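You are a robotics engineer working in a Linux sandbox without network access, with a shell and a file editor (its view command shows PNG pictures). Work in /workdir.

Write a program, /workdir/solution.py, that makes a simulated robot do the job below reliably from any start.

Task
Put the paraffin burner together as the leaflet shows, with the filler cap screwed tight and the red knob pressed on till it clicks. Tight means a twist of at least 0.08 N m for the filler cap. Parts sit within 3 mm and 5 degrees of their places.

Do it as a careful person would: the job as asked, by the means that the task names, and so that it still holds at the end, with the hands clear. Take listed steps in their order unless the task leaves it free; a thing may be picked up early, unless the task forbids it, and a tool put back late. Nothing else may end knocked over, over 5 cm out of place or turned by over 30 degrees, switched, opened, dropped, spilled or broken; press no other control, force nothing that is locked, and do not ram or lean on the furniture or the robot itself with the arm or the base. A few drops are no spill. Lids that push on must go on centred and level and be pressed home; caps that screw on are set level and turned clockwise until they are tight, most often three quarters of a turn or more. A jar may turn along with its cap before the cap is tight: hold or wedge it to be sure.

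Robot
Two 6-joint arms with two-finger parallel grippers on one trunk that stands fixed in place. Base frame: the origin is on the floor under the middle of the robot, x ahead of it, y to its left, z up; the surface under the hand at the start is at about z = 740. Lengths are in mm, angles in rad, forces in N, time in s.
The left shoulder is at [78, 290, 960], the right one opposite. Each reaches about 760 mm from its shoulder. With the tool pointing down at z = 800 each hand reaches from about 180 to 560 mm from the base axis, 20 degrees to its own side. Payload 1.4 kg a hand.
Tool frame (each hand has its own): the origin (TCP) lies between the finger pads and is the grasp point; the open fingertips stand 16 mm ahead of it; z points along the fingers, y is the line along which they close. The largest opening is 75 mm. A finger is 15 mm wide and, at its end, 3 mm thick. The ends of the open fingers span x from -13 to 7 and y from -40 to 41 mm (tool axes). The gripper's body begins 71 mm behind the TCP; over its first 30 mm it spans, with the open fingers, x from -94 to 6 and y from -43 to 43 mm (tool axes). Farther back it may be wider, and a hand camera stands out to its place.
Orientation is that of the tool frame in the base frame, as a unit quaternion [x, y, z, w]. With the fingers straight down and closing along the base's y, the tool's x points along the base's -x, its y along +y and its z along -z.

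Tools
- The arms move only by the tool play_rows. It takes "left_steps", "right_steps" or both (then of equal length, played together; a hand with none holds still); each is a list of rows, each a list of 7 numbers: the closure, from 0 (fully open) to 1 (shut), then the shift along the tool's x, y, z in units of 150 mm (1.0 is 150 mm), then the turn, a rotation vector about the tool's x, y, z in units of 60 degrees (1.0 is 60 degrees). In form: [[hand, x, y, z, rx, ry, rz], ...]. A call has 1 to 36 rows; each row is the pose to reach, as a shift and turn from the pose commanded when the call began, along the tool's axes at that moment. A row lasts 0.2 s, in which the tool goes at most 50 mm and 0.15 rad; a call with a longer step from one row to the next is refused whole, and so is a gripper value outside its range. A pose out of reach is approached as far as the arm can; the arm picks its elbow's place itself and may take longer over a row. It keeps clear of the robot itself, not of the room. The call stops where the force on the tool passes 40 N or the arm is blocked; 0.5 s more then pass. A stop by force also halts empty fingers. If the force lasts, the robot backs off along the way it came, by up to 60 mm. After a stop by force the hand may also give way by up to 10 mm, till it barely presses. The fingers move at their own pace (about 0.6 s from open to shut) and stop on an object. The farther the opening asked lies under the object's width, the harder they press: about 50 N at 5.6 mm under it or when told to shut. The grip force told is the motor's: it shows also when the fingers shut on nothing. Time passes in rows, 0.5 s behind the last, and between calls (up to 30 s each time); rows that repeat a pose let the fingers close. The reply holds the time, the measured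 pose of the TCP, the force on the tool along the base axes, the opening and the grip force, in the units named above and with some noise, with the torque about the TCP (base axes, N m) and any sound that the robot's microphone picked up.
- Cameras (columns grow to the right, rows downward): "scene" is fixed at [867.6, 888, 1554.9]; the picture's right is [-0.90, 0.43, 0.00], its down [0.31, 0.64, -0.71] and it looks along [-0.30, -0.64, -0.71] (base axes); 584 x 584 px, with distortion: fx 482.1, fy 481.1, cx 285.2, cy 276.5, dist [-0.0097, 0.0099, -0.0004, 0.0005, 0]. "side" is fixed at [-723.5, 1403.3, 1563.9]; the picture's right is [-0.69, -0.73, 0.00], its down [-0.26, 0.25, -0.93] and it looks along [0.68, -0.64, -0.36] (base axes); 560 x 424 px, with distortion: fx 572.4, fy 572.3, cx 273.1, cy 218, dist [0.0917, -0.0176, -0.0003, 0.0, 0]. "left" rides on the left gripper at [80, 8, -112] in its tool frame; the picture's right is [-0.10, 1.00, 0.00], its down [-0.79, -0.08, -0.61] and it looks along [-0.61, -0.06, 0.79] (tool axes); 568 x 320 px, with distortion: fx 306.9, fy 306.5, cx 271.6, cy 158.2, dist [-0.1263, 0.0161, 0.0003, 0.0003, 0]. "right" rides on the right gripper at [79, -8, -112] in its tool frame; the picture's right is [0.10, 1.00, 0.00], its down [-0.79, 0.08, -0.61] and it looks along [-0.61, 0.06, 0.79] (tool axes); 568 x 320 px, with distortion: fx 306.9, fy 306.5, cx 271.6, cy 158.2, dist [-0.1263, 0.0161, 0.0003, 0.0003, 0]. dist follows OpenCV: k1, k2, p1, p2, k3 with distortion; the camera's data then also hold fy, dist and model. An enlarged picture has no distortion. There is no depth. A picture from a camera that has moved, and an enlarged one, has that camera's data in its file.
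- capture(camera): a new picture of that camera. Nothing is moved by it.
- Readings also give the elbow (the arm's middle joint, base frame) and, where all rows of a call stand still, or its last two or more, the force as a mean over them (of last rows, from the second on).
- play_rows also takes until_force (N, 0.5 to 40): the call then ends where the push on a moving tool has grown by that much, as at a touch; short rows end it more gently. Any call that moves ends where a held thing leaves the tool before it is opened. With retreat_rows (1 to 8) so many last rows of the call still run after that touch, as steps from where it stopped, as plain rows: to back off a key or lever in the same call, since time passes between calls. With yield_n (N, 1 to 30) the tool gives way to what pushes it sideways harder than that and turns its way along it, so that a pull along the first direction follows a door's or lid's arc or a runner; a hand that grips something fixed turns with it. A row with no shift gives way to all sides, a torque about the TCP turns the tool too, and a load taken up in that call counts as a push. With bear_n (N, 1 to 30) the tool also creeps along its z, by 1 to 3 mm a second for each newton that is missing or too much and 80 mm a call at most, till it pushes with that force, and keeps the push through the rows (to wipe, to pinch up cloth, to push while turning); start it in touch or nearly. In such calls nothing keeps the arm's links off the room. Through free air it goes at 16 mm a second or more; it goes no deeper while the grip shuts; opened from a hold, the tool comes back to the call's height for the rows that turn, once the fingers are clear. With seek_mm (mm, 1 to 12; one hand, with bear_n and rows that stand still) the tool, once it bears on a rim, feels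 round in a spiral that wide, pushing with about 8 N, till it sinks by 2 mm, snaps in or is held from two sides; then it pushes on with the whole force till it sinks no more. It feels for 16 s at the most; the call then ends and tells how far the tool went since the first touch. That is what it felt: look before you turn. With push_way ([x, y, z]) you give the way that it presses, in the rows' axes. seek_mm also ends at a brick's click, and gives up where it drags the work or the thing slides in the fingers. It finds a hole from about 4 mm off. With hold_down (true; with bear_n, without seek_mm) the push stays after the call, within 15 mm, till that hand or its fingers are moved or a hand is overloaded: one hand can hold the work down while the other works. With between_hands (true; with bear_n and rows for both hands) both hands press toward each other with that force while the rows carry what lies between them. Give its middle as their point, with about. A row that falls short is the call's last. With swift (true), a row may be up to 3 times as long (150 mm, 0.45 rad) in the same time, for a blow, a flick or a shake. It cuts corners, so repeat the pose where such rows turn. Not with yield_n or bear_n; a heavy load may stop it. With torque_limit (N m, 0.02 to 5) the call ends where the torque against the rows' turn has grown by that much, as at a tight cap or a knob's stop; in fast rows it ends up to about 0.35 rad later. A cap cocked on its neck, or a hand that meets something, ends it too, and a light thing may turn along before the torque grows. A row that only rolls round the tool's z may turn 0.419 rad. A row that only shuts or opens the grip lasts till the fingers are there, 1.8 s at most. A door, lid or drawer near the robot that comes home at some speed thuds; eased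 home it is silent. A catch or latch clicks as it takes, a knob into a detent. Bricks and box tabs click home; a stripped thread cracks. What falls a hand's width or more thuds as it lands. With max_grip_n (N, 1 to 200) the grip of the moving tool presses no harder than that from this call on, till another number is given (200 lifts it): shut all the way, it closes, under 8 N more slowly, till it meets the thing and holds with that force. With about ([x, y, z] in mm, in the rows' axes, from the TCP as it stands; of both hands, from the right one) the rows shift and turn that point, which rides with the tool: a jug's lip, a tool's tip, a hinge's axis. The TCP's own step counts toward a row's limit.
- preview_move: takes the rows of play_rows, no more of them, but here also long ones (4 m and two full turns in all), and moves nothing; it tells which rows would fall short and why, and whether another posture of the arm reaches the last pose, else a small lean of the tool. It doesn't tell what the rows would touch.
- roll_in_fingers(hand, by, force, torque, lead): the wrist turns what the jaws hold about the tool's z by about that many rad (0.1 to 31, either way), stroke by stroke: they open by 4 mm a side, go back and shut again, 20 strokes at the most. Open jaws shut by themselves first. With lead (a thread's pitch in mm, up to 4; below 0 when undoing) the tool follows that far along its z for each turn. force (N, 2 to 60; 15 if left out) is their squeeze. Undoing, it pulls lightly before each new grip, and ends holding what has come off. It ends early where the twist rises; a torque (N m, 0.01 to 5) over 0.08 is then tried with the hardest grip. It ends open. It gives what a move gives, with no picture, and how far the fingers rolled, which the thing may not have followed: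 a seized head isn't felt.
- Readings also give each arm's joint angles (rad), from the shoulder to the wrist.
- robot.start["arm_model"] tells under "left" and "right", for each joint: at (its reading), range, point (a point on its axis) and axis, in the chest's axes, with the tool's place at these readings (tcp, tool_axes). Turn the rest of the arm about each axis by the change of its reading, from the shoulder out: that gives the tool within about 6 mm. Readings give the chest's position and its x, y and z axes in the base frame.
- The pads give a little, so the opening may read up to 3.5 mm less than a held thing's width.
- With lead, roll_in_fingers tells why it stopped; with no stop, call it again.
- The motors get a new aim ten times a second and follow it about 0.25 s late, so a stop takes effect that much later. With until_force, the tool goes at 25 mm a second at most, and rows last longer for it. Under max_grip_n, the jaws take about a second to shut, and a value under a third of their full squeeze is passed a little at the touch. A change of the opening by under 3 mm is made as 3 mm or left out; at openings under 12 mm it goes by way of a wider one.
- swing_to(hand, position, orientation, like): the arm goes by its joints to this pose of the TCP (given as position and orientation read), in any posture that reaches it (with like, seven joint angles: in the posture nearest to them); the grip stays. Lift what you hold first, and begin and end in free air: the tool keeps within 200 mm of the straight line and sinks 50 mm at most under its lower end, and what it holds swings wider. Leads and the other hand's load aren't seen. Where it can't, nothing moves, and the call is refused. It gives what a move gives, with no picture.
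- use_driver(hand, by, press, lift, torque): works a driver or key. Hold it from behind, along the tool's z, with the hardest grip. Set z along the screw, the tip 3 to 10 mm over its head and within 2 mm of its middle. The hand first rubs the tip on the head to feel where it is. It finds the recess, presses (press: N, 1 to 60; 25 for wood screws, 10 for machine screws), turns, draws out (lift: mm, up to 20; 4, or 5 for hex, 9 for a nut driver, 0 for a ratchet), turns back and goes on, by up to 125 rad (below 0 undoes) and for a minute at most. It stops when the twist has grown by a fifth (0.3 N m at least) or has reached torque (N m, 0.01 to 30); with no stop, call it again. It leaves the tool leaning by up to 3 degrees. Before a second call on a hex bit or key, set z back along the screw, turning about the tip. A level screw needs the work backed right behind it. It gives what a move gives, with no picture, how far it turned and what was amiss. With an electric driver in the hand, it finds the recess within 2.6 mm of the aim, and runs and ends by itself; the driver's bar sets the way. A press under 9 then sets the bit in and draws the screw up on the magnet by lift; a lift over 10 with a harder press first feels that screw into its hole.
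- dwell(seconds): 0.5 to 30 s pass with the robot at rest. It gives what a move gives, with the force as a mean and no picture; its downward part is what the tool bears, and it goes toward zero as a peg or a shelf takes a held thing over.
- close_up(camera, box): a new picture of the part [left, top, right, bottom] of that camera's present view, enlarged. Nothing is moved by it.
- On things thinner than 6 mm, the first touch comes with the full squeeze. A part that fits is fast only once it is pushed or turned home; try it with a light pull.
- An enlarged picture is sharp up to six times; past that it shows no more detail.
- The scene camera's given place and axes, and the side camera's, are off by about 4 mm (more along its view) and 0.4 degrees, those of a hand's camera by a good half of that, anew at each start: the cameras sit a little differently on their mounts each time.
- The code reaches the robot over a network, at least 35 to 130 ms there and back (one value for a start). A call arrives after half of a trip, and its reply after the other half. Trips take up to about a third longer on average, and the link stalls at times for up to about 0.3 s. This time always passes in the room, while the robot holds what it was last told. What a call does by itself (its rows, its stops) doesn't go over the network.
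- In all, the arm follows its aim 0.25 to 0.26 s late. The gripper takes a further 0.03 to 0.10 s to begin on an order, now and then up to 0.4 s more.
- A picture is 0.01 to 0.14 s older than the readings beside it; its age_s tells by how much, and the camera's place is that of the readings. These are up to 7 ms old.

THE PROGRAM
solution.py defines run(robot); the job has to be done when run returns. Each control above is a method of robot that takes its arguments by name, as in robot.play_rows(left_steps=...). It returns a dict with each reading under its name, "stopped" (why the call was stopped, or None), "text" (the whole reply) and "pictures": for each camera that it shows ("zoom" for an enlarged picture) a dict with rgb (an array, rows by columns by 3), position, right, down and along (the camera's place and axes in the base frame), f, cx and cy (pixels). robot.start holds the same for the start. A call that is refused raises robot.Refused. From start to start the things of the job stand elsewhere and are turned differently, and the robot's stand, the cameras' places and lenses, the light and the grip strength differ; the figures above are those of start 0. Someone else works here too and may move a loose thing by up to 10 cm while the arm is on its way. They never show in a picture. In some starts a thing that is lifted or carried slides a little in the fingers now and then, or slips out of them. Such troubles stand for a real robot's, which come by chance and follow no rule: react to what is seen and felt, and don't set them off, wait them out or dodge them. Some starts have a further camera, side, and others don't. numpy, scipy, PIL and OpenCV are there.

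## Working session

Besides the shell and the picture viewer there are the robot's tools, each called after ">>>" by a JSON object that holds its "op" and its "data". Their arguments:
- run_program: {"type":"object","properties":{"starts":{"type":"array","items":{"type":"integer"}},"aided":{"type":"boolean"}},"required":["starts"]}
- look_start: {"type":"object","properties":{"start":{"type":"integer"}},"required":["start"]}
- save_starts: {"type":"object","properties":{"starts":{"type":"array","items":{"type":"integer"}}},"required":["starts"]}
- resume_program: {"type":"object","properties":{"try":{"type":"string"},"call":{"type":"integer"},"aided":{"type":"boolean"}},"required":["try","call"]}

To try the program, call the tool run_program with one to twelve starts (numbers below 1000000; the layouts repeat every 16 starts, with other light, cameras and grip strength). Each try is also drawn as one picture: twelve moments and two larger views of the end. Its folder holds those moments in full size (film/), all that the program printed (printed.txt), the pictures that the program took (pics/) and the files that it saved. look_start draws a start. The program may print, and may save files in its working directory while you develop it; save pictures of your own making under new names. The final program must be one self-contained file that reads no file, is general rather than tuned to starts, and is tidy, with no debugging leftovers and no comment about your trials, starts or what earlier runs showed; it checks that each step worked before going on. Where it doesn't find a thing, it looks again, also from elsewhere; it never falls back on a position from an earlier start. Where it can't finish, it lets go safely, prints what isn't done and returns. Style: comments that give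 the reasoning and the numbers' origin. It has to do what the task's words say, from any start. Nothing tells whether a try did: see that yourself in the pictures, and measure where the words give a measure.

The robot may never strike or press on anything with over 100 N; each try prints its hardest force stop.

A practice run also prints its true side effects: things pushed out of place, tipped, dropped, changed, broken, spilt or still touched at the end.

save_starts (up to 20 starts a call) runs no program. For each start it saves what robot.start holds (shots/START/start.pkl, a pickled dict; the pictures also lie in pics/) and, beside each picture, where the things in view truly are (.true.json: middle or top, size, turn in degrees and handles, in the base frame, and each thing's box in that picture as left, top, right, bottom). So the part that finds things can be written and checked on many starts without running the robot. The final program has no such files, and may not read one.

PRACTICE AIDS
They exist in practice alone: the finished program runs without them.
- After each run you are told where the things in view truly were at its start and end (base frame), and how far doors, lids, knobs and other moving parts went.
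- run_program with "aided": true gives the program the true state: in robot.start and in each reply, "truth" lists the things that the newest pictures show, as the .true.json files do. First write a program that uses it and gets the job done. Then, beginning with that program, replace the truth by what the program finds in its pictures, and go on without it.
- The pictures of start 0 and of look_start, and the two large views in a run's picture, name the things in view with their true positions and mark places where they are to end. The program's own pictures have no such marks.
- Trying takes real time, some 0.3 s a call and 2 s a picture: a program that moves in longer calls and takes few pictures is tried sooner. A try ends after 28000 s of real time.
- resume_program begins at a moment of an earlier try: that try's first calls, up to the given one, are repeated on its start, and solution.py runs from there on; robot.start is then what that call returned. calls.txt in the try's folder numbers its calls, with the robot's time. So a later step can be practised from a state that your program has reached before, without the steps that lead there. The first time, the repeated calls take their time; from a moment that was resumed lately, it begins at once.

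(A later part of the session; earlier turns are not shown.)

```bash
cd /workdir; ls; wc -l src/*.py; cat src/a_kin.py src/e_arm.py
```

```text
dev.py
exp
ins.py
layouts.pkl
lg.sh
mk.sh
pics
runs
sheet.py
shots
show.py
solution.py
src
src_v1
src_v2
start0
v
  119 src/a_kin.py
  362 src/b_vis.py
   64 src/c_parts.py
   83 src/d_cal.py
  227 src/e_arm.py
  213 src/f_room.py
  249 src/g_eyes.py
  192 src/h_hands.py
  223 src/i_job.py
 1732 total
import copy

import cv2
import numpy as np
from scipy.sparse.csgraph import dijkstra
from scipy.spatial import ConvexHull
from scipy.spatial.distance import cdist
from scipy.spatial.transform import Rotation

TABLE = 740.0
UP = np.array([0.0, 0.0, 1.0])


class Trouble(Exception):
    """A step didn't work out; the text says why."""


# ---------------------------------------------------------------- geometry

def unit(v):
    v = np.asarray(v, float)
    return v / np.linalg.norm(v, axis=-1, keepdims=True)


def rot(v):
    return cv2.Rodrigues(np.asarray(v, float).reshape(3, 1))[0]


def rotvec(R):
    return Rotation.from_matrix(R).as_rotvec()


def pose(p=(0, 0, 0), R=None):
    T = np.eye(4)
    T[:3, 3] = p
    if R is not None:
        T[:3, :3] = R
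    return T


def inv(T):
    return pose(-T[:3, :3].T @ T[:3, 3], T[:3, :3].T)


def apply(T, points):
    return np.asarray(points, float) @ T[:3, :3].T + T[:3, 3]


def yawed(angle):
    return rot([0, 0, angle])


def heading_of(v):
    return np.arctan2(v[1], v[0])


def wrap(angle, period=2 * np.pi):
    return (angle + period / 2) % period - period / 2


def tool_axes(heading, pitch):
    """Fingers closing level, leaning out by pitch toward heading; the camera is on the near side."""
    return yawed(heading) @ rot([0, np.pi - pitch, 0])


def pitch_of(T):
    return np.arctan2(-T[2, 0], -T[2, 2])


# Link lengths, from robot.start["arm_model"] turned back to zero readings.
SHOULDER_Z, SHOULDER_OUT = 960.0, 20.0
UPPER_ARM, FOREARM, FOREARM_BEND = 264.0, np.hypot(245.0, 60.0), np.arctan2(60.0, 245.0)
WRIST_LINK, HAND_LENGTH, HAND_OFFSET = 74.0, 166.3, 44.0
LIMITS = np.array([[-2.583, 3.019], [-1.536, 2.059], [0.035, 3.054], [-1.536, 1.536], [0.035, 3.107], [-2.059, 2.059]])


class Chain:
    """Kinematics of one arm; side is +1 for the left and -1 for the right."""

    def __init__(self, side):
        self.side = side
        self.base = np.array([60.0, 300.0 * side, SHOULDER_Z])
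        self.flange = np.array([[1.0, 0, 0], [0, 0, -side], [0, side, 0]])

    def frames(self, q):
        """Tool pose, and a point and the axis of each joint."""
        s = self.side
        steps = [((0, 0, 0), (0, 0, -s)), ((SHOULDER_OUT, 0, 0), (0, 1, 0)), ((0, 0, UPPER_ARM), (0, 1, 0)),
                 ((-60.0, 0, 245.0), (0, 1, 0)), ((0, 0, WRIST_LINK), (-s, 0, 0)), ((0, 0, 0), (0, 1, 0))]
        p, R, points, axes = self.base, np.eye(3), [], []
        for (offset, axis), angle in zip(steps, q):
            p = p + R @ offset
            points.append(p)
            axes.append(R @ axis)
            R = R @ rot(np.multiply(axis, angle))
        R = R @ self.flange
        return pose(p + R @ [HAND_OFFSET, 0, HAND_LENGTH], R), np.array(points), np.array(axes)

    def tool(self, q):
        return self.frames(q)[0]

    def joints(self, T):
        """Elbow-up joint angles for a tool pose, or None when the arm is too short."""
        s, R = self.side, T[:3, :3]
        w = T[:3, 3] - R @ [HAND_OFFSET, 0, HAND_LENGTH] - self.base
        heading = heading_of(w)
        R = yawed(-heading) @ R
        q5 = np.arccos(np.clip(-s * R[1, 2], -1, 1))
        lean = np.arctan2(R[0, 2], R[2, 2]) % (2 * np.pi)
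        rest = rot([s * q5, 0, 0]) @ rot([0, -lean, 0]) @ R @ self.flange.T
        out = np.hypot(w[0], w[1]) - SHOULDER_OUT - WRIST_LINK * np.sin(lean)
        up = w[2] - WRIST_LINK * np.cos(lean)
        c = (out ** 2 + up ** 2 - UPPER_ARM ** 2 - FOREARM ** 2) / (2 * UPPER_ARM * FOREARM)
        if abs(c) > 1:
            return None
        bend = np.arccos(c)
        q2 = np.arctan2(out, up) - np.arctan2(FOREARM * np.sin(bend), UPPER_ARM + FOREARM * c)
        q3 = bend + FOREARM_BEND
        return np.array([-s * heading, q2, q3, wrap(lean - q2 - q3), q5, np.arctan2(rest[0, 2], rest[0, 0])])


# ---------------------------------------------------------------- the arms

# A finger's cross sections (z, far x, near x, thickness) in the tool's frame, as pictures of it show them.
FINGER = np.array([(16, -3, 5, 3), (0, -13, 6, 5), (-20, -27, 6, 13), (-45, -55, 6, 25), (-57, -70, 6, 27)])
OPEN = 75.0
BENT = 0.85       # with the elbow straighter than this (rad) the hand can be 20 mm from where it is read
STIFFNESS = np.array([80.0, 80, 80, 10, 10, 10])      # N m per rad: the joints' give against the force readings


def hand_hulls(width):
    """Corners of the convex pieces of fingers and body, in the tool's frame."""
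    sections = np.vstack([FINGER, (-71, -94, 6, 29)])
    hulls = [[(x, side * (width / 2 + y), z) for z, x0, x1, t in sections[k:k + 2] for x in (x0, x1) for y in (0, t)]
             for side in (1, -1) for k in range(len(FINGER))]
    return np.array(hulls + [[(x, y, z) for x in (-94, 6) for y in (-66, 66) for z in (-68, -90)]], float)


def hand_balls(width):
    """Balls (x, y, z, radius) in the tool's frame that cover fingers, body, wrist and camera."""
    balls = []
    for z in (15, 8, 0, -9, -18, -27, -36, -45, -57):
        x0, x1, t = (np.interp(-z, -FINGER[:, 0], FINGER[:, k]) for k in (1, 2, 3))
        for side in (1, -1):
            balls += [(x, side * (width / 2 + 1), z, 1) for x in np.linspace(x0 + 1, x1 - 1, int((x1 - x0) / 12) + 2)]
            balls += [(x, side * (width / 2 + y * t - 1), z, 1) for x, y in ((x1 - 1, 1), ((x0 + x1) / 2, 0.7))]
    span = max(43, width / 2 + 27) - 8
    balls += [(x, y, -65, 8) for x in np.linspace(-86, -2, 7) for y in np.linspace(-span, span, 7)]
    balls += [(x, y, -88, 14) for x in (-80, -44, -8) for y in (-29, 0, 29)]
    balls += [(-HAND_OFFSET, 0, z, 36) for z in (-110, -140, -170)]
    balls += [(x, 0, -124, 14) for x in (0, 22, 44, 66)] + [(88, y, -121, 19) for y in (-8, 8)]
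    return np.array(balls, float)


def zoom_box(lens, camera, points, border):
    """The box, in a camera's own pixels, that holds the points; six times is the most that shows more detail."""
    p = apply(inv(camera), points)
    depth = np.maximum(p[:, 2:], 30)
    xy = np.clip(p[:, :2] / depth, -1.3, 1.3)
    r2 = (xy ** 2).sum(1, keepdims=True)
    uv = xy * (1 + lens["dist"][0] * r2 + lens["dist"][1] * r2 ** 2) * lens["f"] + [lens["cx"], lens["cy"]]
    size = np.array(lens["rgb"].shape[1::-1], float)
    low = np.clip((uv - border * lens["f"] / depth).min(0), 0, size)
    high = np.clip((uv + border * lens["f"] / depth).max(0), 0, size)
    half = size / 2 * np.clip(((high - low) / size).max(), 1 / 6, 1)
    centre = np.clip((low + high) / 2, half, size - half)
    return np.r_[centre - half, centre + half].tolist()


class Arm:
    """One arm, addressed in calibrated poses of the TCP."""

    def __init__(self, robot, name, calibration):
        self.robot, self.name, self.calibration = robot, name, calibration
        self.chain = Chain(1 if name == "left" else -1)
        self.slots = slice(0, 18) if name == "left" else slice(18, 36)
        self.read(robot.start)
        self.lens = robot.start["pictures"][name]
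        self.given_mount = inv(self.chain.tool(self.q)) @ View(self.lens).T
        self.command = self.chain.tool(self.q)    # rows count from the commanded pose, so it is kept track of
        self.in_step, self.stop = False, None
        self.opening = OPEN
        self.load, self.hold = None, np.eye(4)    # the thing in the fingers and its pose in the tool's frame

    def read(self, reply):
        # The position is given more finely than the joint angles are.
        q = np.delete(reply[self.name + "_joint angles"], 2)
        finer = self.chain.joints(pose(reply[self.name + "_position"], self.chain.tool(q)[:3, :3]))
        self.q = q if finer is None or np.abs(finer - q).max() > 0.005 else finer
        self.width = reply[self.name + "_width"]
        self.force = np.array(reply[self.name + "_contact_force"])
        self.reply = reply

    @property
    def offsets(self):
        return self.calibration.x[self.slots][:6]

    @property
    def mount(self):
        return moved(self.given_mount, self.calibration.x[self.slots][6:12])

    def footing(self, own=None):
        """From the frame that the readings are given in to the true one."""
        own = self.calibration.x[self.slots] if own is None else own
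        return moved(pose(self.chain.base), own[12:]) @ pose(-self.chain.base)

    @property
    def T(self):
        return self.tool(self.q)

    @property
    def lag(self):
        return self.chain.joints(self.command) - self.q

    def tool(self, q):
        return self.footing() @ self.chain.tool(q + self.offsets)

    def camera(self, q):
        return self.tool(q) @ self.mount

    def joints(self, T):
        """Joint readings at which the tool truly has the pose T."""
        q = self.chain.joints(inv(self.footing()) @ T)
        if q is None:
            raise Trouble("the %s hand can't reach %s" % (self.name, T[:3, 3].round()))
        return q - self.offsets

    def margin(self, T):
        """Least distance (rad) to a joint's stop or to the stretched elbow; negative out of reach."""
        q = self.chain.joints(inv(self.footing()) @ T)
        if q is None:
            return -1.0
        q = q - self.offsets
        return min((q - LIMITS[:, 0]).min(), (LIMITS[:, 1] - q).min(), (min(q[2], q[2] + self.offsets[2]) - FOREARM_BEND) / 2)

    def bearing(self, point):
        return heading_of(point[:2] - self.chain.base[:2])

    def balls(self, qs, local):
        """For each posture, the balls that ride with the tool and those of forearm and wrist, in the base frame."""
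        out, footing = [], self.footing()
        for q in qs:
            T, (_, _, elbow, wrist, hand, _), _ = self.chain.frames(q + self.offsets)
            links = [elbow, (elbow + wrist) / 2, (elbow + 3 * wrist) / 4, wrist, hand]
            out.append(np.c_[apply(footing, np.vstack([apply(T, local[:, :3]), links])), np.r_[local[:, 3], 60, 60, 55, 50, 45]])
        return np.array(out)

    def body(self, width=None):
        """Balls round the hand and what it carries, in the tool's frame."""
        balls = hand_balls(self.width if width is None else width)
        return np.vstack([balls, self.load.balls(self.hold)]) if self.load else balls

    def bulk(self):
        """A few large balls round this arm, for the other one to keep clear of."""
        local = [(0, 0, 0, 45), (-15, 30, -45, 45), (-15, -30, -45, 45), (-60, 25, -70, 50), (-60, -25, -70, 50),
                 (-44, 0, -140, 45), (25, 0, -122, 30), (85, 0, -121, 30)]
        if self.load:
            local.append((*apply(self.hold, self.load.middle), self.load.size))
        balls = self.balls([self.q], np.array(local, float))[0]
        return np.vstack([balls, np.linspace([*self.chain.base, 60], balls[-5], 4, endpoint=False)])

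    def play(self, commands, **options):
        """Run through commanded poses; tells whether the last one was got to."""
        closure = float(np.clip(1 - self.opening / OPEN, 0, 1))
        for first in range(0, len(commands), 36):
            batch = commands[first:first + 36]
            rows = [[closure] + (twist_between(self.command, T) / np.repeat([150, np.pi / 3], 3)).tolist() for T in batch]
            self.read(self.robot.play_rows(**{self.name + "_steps": rows}, **options))
            self.command = batch[-1]
            self.stop = self.reply["stopped"] or ("out of reach" if "out of reach" in self.reply["text"] else None)
            if self.stop:
                self.command, self.in_step = self.chain.tool(self.q), False
                return False
        return True

    def steps(self, qs, stride, turn=0.12):
        """Straight lines through commanded postures, cut into rows of at most stride mm and turn rad."""
        rows, A = [], self.command
        for B in map(self.chain.tool, qs):
            d, w = B[:3, 3] - A[:3, 3], rotvec(A[:3, :3].T @ B[:3, :3])
            n = int(max(np.linalg.norm(d) / stride, np.linalg.norm(w) / turn)) + 1
            rows += [pose(A[:3, 3] + d * k / n, A[:3, :3] @ rot(w * k / n)) for k in range(1, n + 1)]
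            A = B
        return rows

    def go(self, *poses, stride=12.0, lag=0.0, **options):
        """Go through poses in straight lines; friction leaves the joints behind, which lag can make up for."""
        return self.play(self.steps([self.joints(T) + lag for T in poses], stride), **options)

    def shift(self, *moves, stride=6.0, **options):
        """Shift the command by each of these vectors in turn, so that the lag stays as it is."""
        T = self.tool(self.chain.joints(self.command))
        return self.go(*(pose(move) @ T for move in np.cumsum(moves, 0)), stride=stride, **options)

    def glide(self, T, last=12.0):
        """Go straight to T; the lag that shows on the way is made up for over the last mm."""
        way = self.T[:3, 3] - T[:3, 3]
        if np.linalg.norm(way) > last + 10:
            self.go(pose(unit(way) * last) @ T)
        return self.go(T, stride=6.0, lag=self.lag)

    def settle(self, T, rise=12.0):
        """Bring the tool to T from above, making up for the lag that it has after such an approach.

        Each joint sticks within about 0.008 rad of its command, on the side that it came from. So every joint backs
        off by more than twice that and comes in the same way each time; the lag then repeats and can be cancelled.
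        """
        goal = self.joints(T)
        aim = goal + self.lag
        down = goal - self.joints(pose(UP * rise) @ T)
        back = np.where(np.abs(down) > 0.003, np.sign(down), 1.0) * np.array([0.012, 0, 0, 0.012, 0.022, 0.022])
        return self.play(self.steps([aim - down * a - back * b for a, b in ((1, 0), (1.2, 1), (0.8, 0), (0, 0))], 6.0))

    def yielding(self, force):
        """How far the joints' commands must lie beyond them to press down with this force (N)."""
        T, points, axes = self.chain.frames(self.q)
        return -force * np.cross(axes, T[:3, 3] - points)[:, 2] / 1000 / STIFFNESS

    def sync(self):
        """Name the present pose outright, in free air: after a stop the robot's command isn't known."""
        for _ in range(0 if self.in_step else 4):
            T = self.chain.tool(self.q)
            try:
                self.read(self.robot.swing_to(hand=self.name, position=T[:3, 3].tolist(), like=np.insert(self.q, 2, 0).tolist(),
                                              orientation=Rotation.from_matrix(T[:3, :3]).as_quat().tolist()))
            except self.robot.Refused:      # right at the limit of how near it may come to itself
                self.shift(10 * (UP + unit(T[:3, 3] - self.chain.base)))
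            else:
                self.command, self.in_step = T, True
                return

    def fingers(self, opening, **options):
        self.opening = opening
        self.play([self.command] * 3, **options)

    def picture(self, points=None, border=8.0):
        """A view in the calibrated frame, enlarged to these points and border mm around them."""
        if points is None:
            view = View(self.robot.capture(camera=self.name)["pictures"][self.name])
        else:
            box = zoom_box(self.lens, self.camera(self.q), points, border)
            view = View(self.robot.close_up(camera=self.name, box=box)["pictures"]["zoom"])
        q = self.chain.joints(view.T @ inv(self.given_mount))
        self.q = self.q if q is None else q
        view.T, view.arm, view.q = self.camera(self.q), self, self.q
        return view
```

```bash
cd /workdir; cat src/c_parts.py src/f_room.py
```

```text
# ---------------------------------------------------------------- the burner
# All sizes were measured in enlarged pictures; z counts from each thing's foot.

def around(radius, degrees):
    return radius * np.array([np.cos(np.radians(degrees)), np.sin(np.radians(degrees))])


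def tube(bore, radius, height):
    return turned([(0, bore, radius), (height, bore, radius)], [(0, radius), (height - 0.3, radius), (height, bore)])


def button(radius, height, chamfer):
    return turned([(0, 0, radius), (height - chamfer, 0, radius), (height, 0, radius - chamfer)],
                  [(0, radius), (height - chamfer, radius), (height, radius - chamfer)])


def slab(x0, x1, y, z0, z1, degrees=0):
    """The top and upright edges of a block that spans x0 to x1 and -y to y, turned about z."""
    corners = apply(pose(R=yawed(np.radians(degrees))), [(x0, -y, z1), (x1, -y, z1), (x1, y, z1), (x0, y, z1)])
    return Shape(lines=[np.r_[a, b] for a, b in zip(corners, np.roll(corners, 1, 0))]
                 + [np.r_[a, a[:2], z0] for a in corners])


SOCKETS = [around(74.0, a) for a in (60, 180, 300)]
NECK, SPINDLE = around(62.0, 240), around(62.0, 0)
FINS = (0, 120, 240)
TANK_BODY = turned([(4, 0, 89.4), (44.8, 0, 89.4), (55, 0, 85.9)], [(44.8, 89.4), (55, 85.9)])
WICK_TUBE = turned([(55, 0, 15.1), (94, 0, 15.1), (94, 0, 11.3), (100.9, 0, 11.3), (103, 0, 9.6)],
                   [(55, 15.1), (93.8, 15.1), (100.9, 11.3), (103, 7.6)])
SOCKET = turned([(55, 6.8, 10.9), (77.4, 6.8, 10.9), (78.9, 8.1, 10.9)], [(55, 10.9), (78.9, 10.9), (77.4, 6.8)])
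FILLER_NECK = turned([(55, 0, 12), (67.3, 0, 12), (69, 0, 10.3)], [(55, 12), (67.3, 12), (69.1, 8.8)]).at(*NECK)
KNOB_SPINDLE = turned([(55, 0, 8), (61, 0, 8), (61, 0, 3), (72.3, 0, 3)], [(55, 8), (61, 8), (71.8, 3)]).at(*SPINDLE)
TANK = sum((SOCKET.at(*s) for s in SOCKETS), TANK_BODY + WICK_TUBE + FILLER_NECK + KNOB_SPINDLE)

# For a first, rough search: what is round, with the soft edge at the foot.
TANK_ROUGH = TANK_BODY + WICK_TUBE + Shape(circles=(0, 0, 3, 89.4))

KNOB, CAP = button(12.9, 19.0, 2.0), button(15.8, 18.2, 1.5)
WICK = turned([(0, 15.4, 19), (44, 15.4, 19)], [(0, 19), (22, 19), (43.8, 19), (43.8, 15.4)])
COLLAR = turned([(0, 19.5, 29.8), (22, 19.5, 29.8), (22, 19.5, 26.4), (27, 19.5, 26.4), (28, 19.5, 25.4),
                 (28, 19.5, 22.1), (35, 19.5, 22.1), (36, 19.5, 21.1)],
                [(0, 29.8), (22, 29.8), (22, 26.4), (27, 26.4), (28, 22.1), (35, 22.1), (36.2, 19.5)])
NARROW, WIDE, JACKET = tube(12.5, 14.7, 66.0), tube(23.4, 25.4, 80.4), tube(27.6, 29.8, 80.0)
SPREADER = turned([(0, 0, 9), (2, 0, 11.3), (10, 0, 11.3), (10, 0, 20), (12.1, 0, 20), (13, 0, 19), (13, 0, 7),
                   (26.5, 0, 7), (28, 0, 5.5)], [(10, 20), (12.1, 20), (13, 7), (26.5, 7)])
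LEG = turned([(0, 0, 6.4), (127, 0, 6.4), (127, 0, 3.4), (136, 0, 3.4), (139, 0, 1.6)], [(127, 6.4), (127, 3.4), (138.5, 1.6)])
STAND = sum([turned([(0, 3.85, 11.3), (6.3, 3.85, 11.3)], [(6.3, 3.85), (6.3, 11.3)]).at(*s) for s in SOCKETS]
            + [turned([(0, a, b), (5.2, a, b)], [(0, a), (0, b), (5.2, a), (5.2, b)]) for a, b in ((46, 63.8), (84, 93.8))]
            + [slab(36.3, 93.8, 2.65, 5.2, 24.8, a) for a in FINS],
            Shape(solids=[(*around(r, a), 15, 0, 0, 10, 2.65) for a in FINS for r in (39, 52, 65, 78, 91)]))
STAND_RINGS = Shape(STAND.rings[3:], STAND.circles[6:], solids=STAND.solids[3:5])
SLOTS = [np.array([x, 0, 10.0]) for x in (-50, 0, 50)]      # where the legs stand in their holder
HOLDER = (slab(-78, 78, 28, 0, 32) + Shape(lines=slab(-78, 78, 28, 0, 0).lines[:4]) + block((-78, -28, 0), (78, 28, 32))
          + Shape(rings=[(x, 0, -1, 28, 0, 32) for x in (-50, -25, 0, 25, 50)]))

# The leaflet leans back by 30 degrees on its prop.
PAGE = np.array([(-210, -96, 1), (210, -96, 1), (210, 57, 265), (-210, 57, 265)], float)
LEAFLET = sum((block((-210, -96 + 0.58 * z, 0), (210, 96, z + 15)) for z in range(0, 265, 15)),
              Shape(lines=np.c_[PAGE, np.roll(PAGE, 1, 0)]))
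# In the base frame: the plate that the arms stand on, their feet and the pole between them.
TRUNK = block((-85, -432, 805), (165, 432, 860)) + Shape(solids=[(60, 300, 910, 0, 0, 50, 56), (60, -300, 910, 0, 0, 50, 56),
                                                                 (0, 0, 1200, 0, 0, 400, 25)])


# ---------------------------------------------------------------- the room

PITCHES = np.radians([-25, -12, 0, 10, 20, 28, 36, 44, 52, 60, 68])
SWINGS = np.radians([0, 15, -15, 30, -30, 45, -45, 60, -60, 80, -80])


class Thing:
    """Something to keep clear of. colour is its tint against the table's."""

    def __init__(self, name, shape, colour=(0, 0, 0)):
        self.name, self.shape, self.colour = name, shape, np.array(colour)
        self.T = None         # its pose; None while it is in a hand, on the burner or missing
        self.missing, self.last = True, None      # last: the place to begin the search at

    @property
    def round(self):
        return not len(self.shape.lines)

    def lose(self, place):
        self.T, self.missing, self.last = None, True, place

    def unlike(self, views, T):
        """How far the colour at T is from its own; it seldom passes 1.5 for the thing itself."""
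        miss = (tint(views, self.shape, T, TABLE) - self.colour) / ([0.25, 0.06, 0.06] + 0.15 * np.abs(self.colour))
        return float(np.fmin(np.linalg.norm(miss), 5))

    @property
    def corners(self):
        low, high = self.shape.boxes().min((0, 1)), self.shape.boxes().max((0, 1))
        return block(low, high).boxes()[0]

    @property
    def middle(self):
        return self.corners.mean(0)

    @property
    def size(self):
        return np.linalg.norm(np.ptp(self.corners, axis=0)) / 2

    @property
    def height(self):
        return self.corners[-1, 2]

    def outline(self, T):
        """Points all over its edges."""
        return apply(T, self.shape.samples(np.array([1e3, 0, 1e3]), 15.0)[0])

    def balls(self, T):
        points = self.outline(T)
        return np.c_[points, np.full(len(points), 1.0)]


class Part(Thing):
    """A part of the burner.

    seat: where its foot belongs in the tank's frame; mouth: the height at which it first has to fit closely;
    grip: the point where it is pinched, the width there and the squeeze (N).
    """

    def __init__(self, name, shape, colour, seat, mouth, grip, width, squeeze):
        super().__init__(name, shape, colour)
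        self.seat, self.mouth, self.grip = np.array(seat, float), mouth, np.array(grip, float)
        self.width, self.squeeze = width, squeeze
        self.opening, self.ajar = min(width + 22, OPEN), min(width + 12, OPEN)      # to take it and to let it go
        self.slot, self.done = None, False        # slot: a leg's place in the holder

    def fills(self, width):
        """Whether the fingers' opening is its own: the pads give by up to 3.5 mm."""
        return max(self.width - 5, 1.0) < width < self.width + 3

    def holds(self):
        """The ways to hold it: its poses in the tool's frame. The pot stand is taken by a fin, from either end."""
        return [inv(pinch(self.grip, heading, pitch, self.grip[2] > 25)) for pitch in PITCHES for heading in (0, np.pi)[:2 - self.round]]


def pinch(point, heading, pitch, deep):
    """The tool's pose with point between the pads: near their tips, or where they are wider if deep."""
    R = tool_axes(heading, pitch)
    return pose(point - R @ ([-2.5, 0, 4.0] if deep else [0, 0, 10.5]), R)


def backed(T, distance):
    """T drawn back, halfway between up and along the fingers: straight up would be out of reach for far things."""
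    return pose(distance * unit(UP - T[:3, 2])) @ T


def raised(T, height):
    return pose(UP * height) @ T


class Room:
    """What stands where, and ways through it."""
    CLEARANCE = 22.0      # on the way: the tool's lag and cut corners take up to half of it
    FRINGE = 110.0        # how far an arm may stick out of the ground that is known to be free of walls

    def __init__(self, arms, things):
        self.arms, self.things = arms, things
        self.floor = TABLE
        self.random = np.random.default_rng(0)
        self.ground = np.vstack([Thing("trunk", TRUNK).corners] + [arm.T[:3, 3] for arm in arms])[:, :2]
        self.ground = np.vstack([self.ground] + [arm.chain.base[:2] + [250, 0] for arm in arms])
        self.footprints, self.fence = [], ConvexHull(self.ground).equations

    def claim(self, points):
        """Where things stand there is no wall, nor between them and the robot."""
        self.footprints.append(points[:, :2])
        self.fence = ConvexHull(np.vstack([self.ground] + self.footprints)).equations

    @property
    def rim(self):
        """The sides of the ground that is known to be table: all that things have been seen to stand on."""
        return ConvexHull(np.vstack(self.footprints)).equations

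    def beyond(self, points):
        return (points[:, :2] @ self.fence[:, :2].T + self.fence[:, 2]).max(1)

    def other(self, arm):
        return self.arms[arm is self.arms[0]]

    def distances(self, points, radii, skip=()):
        """From balls to the unknown room, the table, the robot's trunk and each thing: one row for each of these."""
        rows = [self.FRINGE - self.beyond(points), points[:, 2] - self.floor, TRUNK.distance(points)]
        for thing in self.things:
            if thing.T is not None and thing not in skip:
                local = apply(inv(thing.T), points)
                rows.append(np.linalg.norm(local - thing.middle, axis=1) - thing.size)
                near = rows[-1] - radii < 40
                rows[-1][near] = thing.shape.distance(local[near])
        return np.array(rows) - radii

    def vacant(self, thing, T, skip=()):
        """Whether a thing could be at T without standing on another's ground."""
        foot = thing.outline(T)[:, :2]
        foot = np.vstack([foot, (foot + foot.mean(0)) / 2])
        points = np.vstack([np.c_[foot, np.full(len(foot), TABLE + z)] for z in (2.5, 20, 90)])
        return self.distances(points, 0, [thing, *skip])[2:].min() > 1.5

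    def gaps(self, arm, qs, body, skip=(), alone=False):
        """Clearance of an arm from each obstacle (rows) in each posture (columns)."""
        balls = arm.balls(qs, body)
        points, radii = balls[..., :3].reshape(-1, 3), balls[..., 3].ravel()
        # The robot refuses to bring a hand within 45 mm of the line from its own shoulder to its elbow.
        hand, upper = balls[..., :3] - arm.chain.base, balls[:, -5:-4, :3] - arm.chain.base
        own = np.linalg.norm(hand - upper * np.clip((hand * upper).sum(2, keepdims=True) / UPPER_ARM ** 2, 0, 1), axis=2) - 45
        own[:, -5:] = np.inf
        rows = np.vstack([self.distances(points, radii, skip), own.ravel() - radii])
        if not alone:
            bulk = self.other(arm).bulk()
            rows = np.vstack([rows, (cdist(points, bulk[:, :3]) - bulk[:, 3]).min(1) - radii - 20])
        return rows.reshape(len(rows), len(qs), -1).min(2)

    def risk(self, arm, poses, body, skip=()):
        """A cost for poses that come near obstacles or the ends of the reach; infinite if they won't do."""
        margin = min(map(arm.margin, poses))
        if margin < 0.04:
            return np.inf
        qs = [arm.joints(T) for T in poses]
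        gaps = self.gaps(arm, qs, body, skip, alone=True).min(1)
        if gaps.min() < 1.5:
            return np.inf
        return 6 * np.exp(-gaps / 5).sum() + 4 * np.exp(-margin / 0.07) + 4 * np.exp(-gaps[0] / 30) + 4 * max(BENT - qs[0][2], 0)

    def in_sight(self, arm, eye, point, skip=()):
        """Whether nothing, the other arm included, stands between a camera and a point."""
        line = point + unit(eye - point) * np.arange(12, np.linalg.norm(eye - point), 5)[:, None]
        other = self.other(arm)
        balls = other.balls([other.q], hand_balls(other.width))[0]
        return (self.distances(line, np.zeros(len(line)), skip)[2:].min() > 2
                and (cdist(line, balls[:, :3]) - balls[:, 3]).min() > 8)

    @staticmethod
    def between(a, b):
        """Postures from a to b, about 20 mm apart: no joint is more than 700 mm from the hand."""
        n = int(np.linalg.norm((b - a) * [600, 600, 500, 300, 220, 180]) / 20) + 1
        return a + (b - a) * np.linspace(0, 1, n + 1)[:, None]

    def route(self, arm, goal, body):
        """Postures along a short free way to the goal, through random ones where needed; None if there is none."""
        ends = [arm.T, goal]
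        poses = ends + [raised(T, up) for T in ends for up in (30, 60, 110)] + [backed(T, d) for T in ends for d in (40, 90)]
        leans = [(wrap(heading_of(T[:, 1]) - np.pi / 2 - arm.bearing(T[:3, 3])), pitch_of(T)) for T in ends]
        for u in self.random.uniform(-0.1, 1.1, 250):
            p = (1 - u) * ends[0][:3, 3] + u * goal[:3, 3] + self.random.normal([0, 0, 70], [70, 70, 60])
            swing, pitch = (1 - u) * np.array(leans[0]) + u * np.array(leans[1]) + self.random.normal(0, 0.2, 2)
            poses.append(pose(p, tool_axes(arm.bearing(p) + swing, pitch)))
        qs = np.array([arm.q, arm.joints(goal)] + [arm.joints(T) for T in poses[2:] if arm.margin(T) > 0.06])
        gaps = self.gaps(arm, qs, body).T[:, :, None]
        keep = (gaps.min((1, 2)) > self.CLEARANCE) | (np.arange(len(qs)) < 2)
        qs, gaps = qs[keep], gaps[keep]
        weighted = qs * [450, 450, 400, 250, 180, 120]
        cost, checked = cdist(weighted, weighted) + 25, set()
        for _ in range(300):
            before = dijkstra(cost, indices=0, return_predecessors=True)[1]
            if before[1] < 0:
                break
            path = [1]
            while path[0]:
                path.insert(0, before[path[0]])
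            for i, j in zip(path, path[1:]):
                if (i, j) not in checked:
                    leg = self.between(qs[i], qs[j])
                    # Next to an end that is closer than the clearance, it is enough to be drawing away.
                    ramp = 3.0 * np.arange(len(leg)) - 1
                    need = np.minimum(np.minimum(gaps[i] + ramp, gaps[j] + ramp[::-1]), self.CLEARANCE)
                    if (self.gaps(arm, leg, body) < need).any():
                        cost[i, j] = cost[j, i] = np.inf
                        break
                    checked.add((i, j))
            else:
                return [q for i, j in zip(path, path[1:]) for q in [*self.between(qs[i], qs[j])[1:], qs[j]]]
        return None
```

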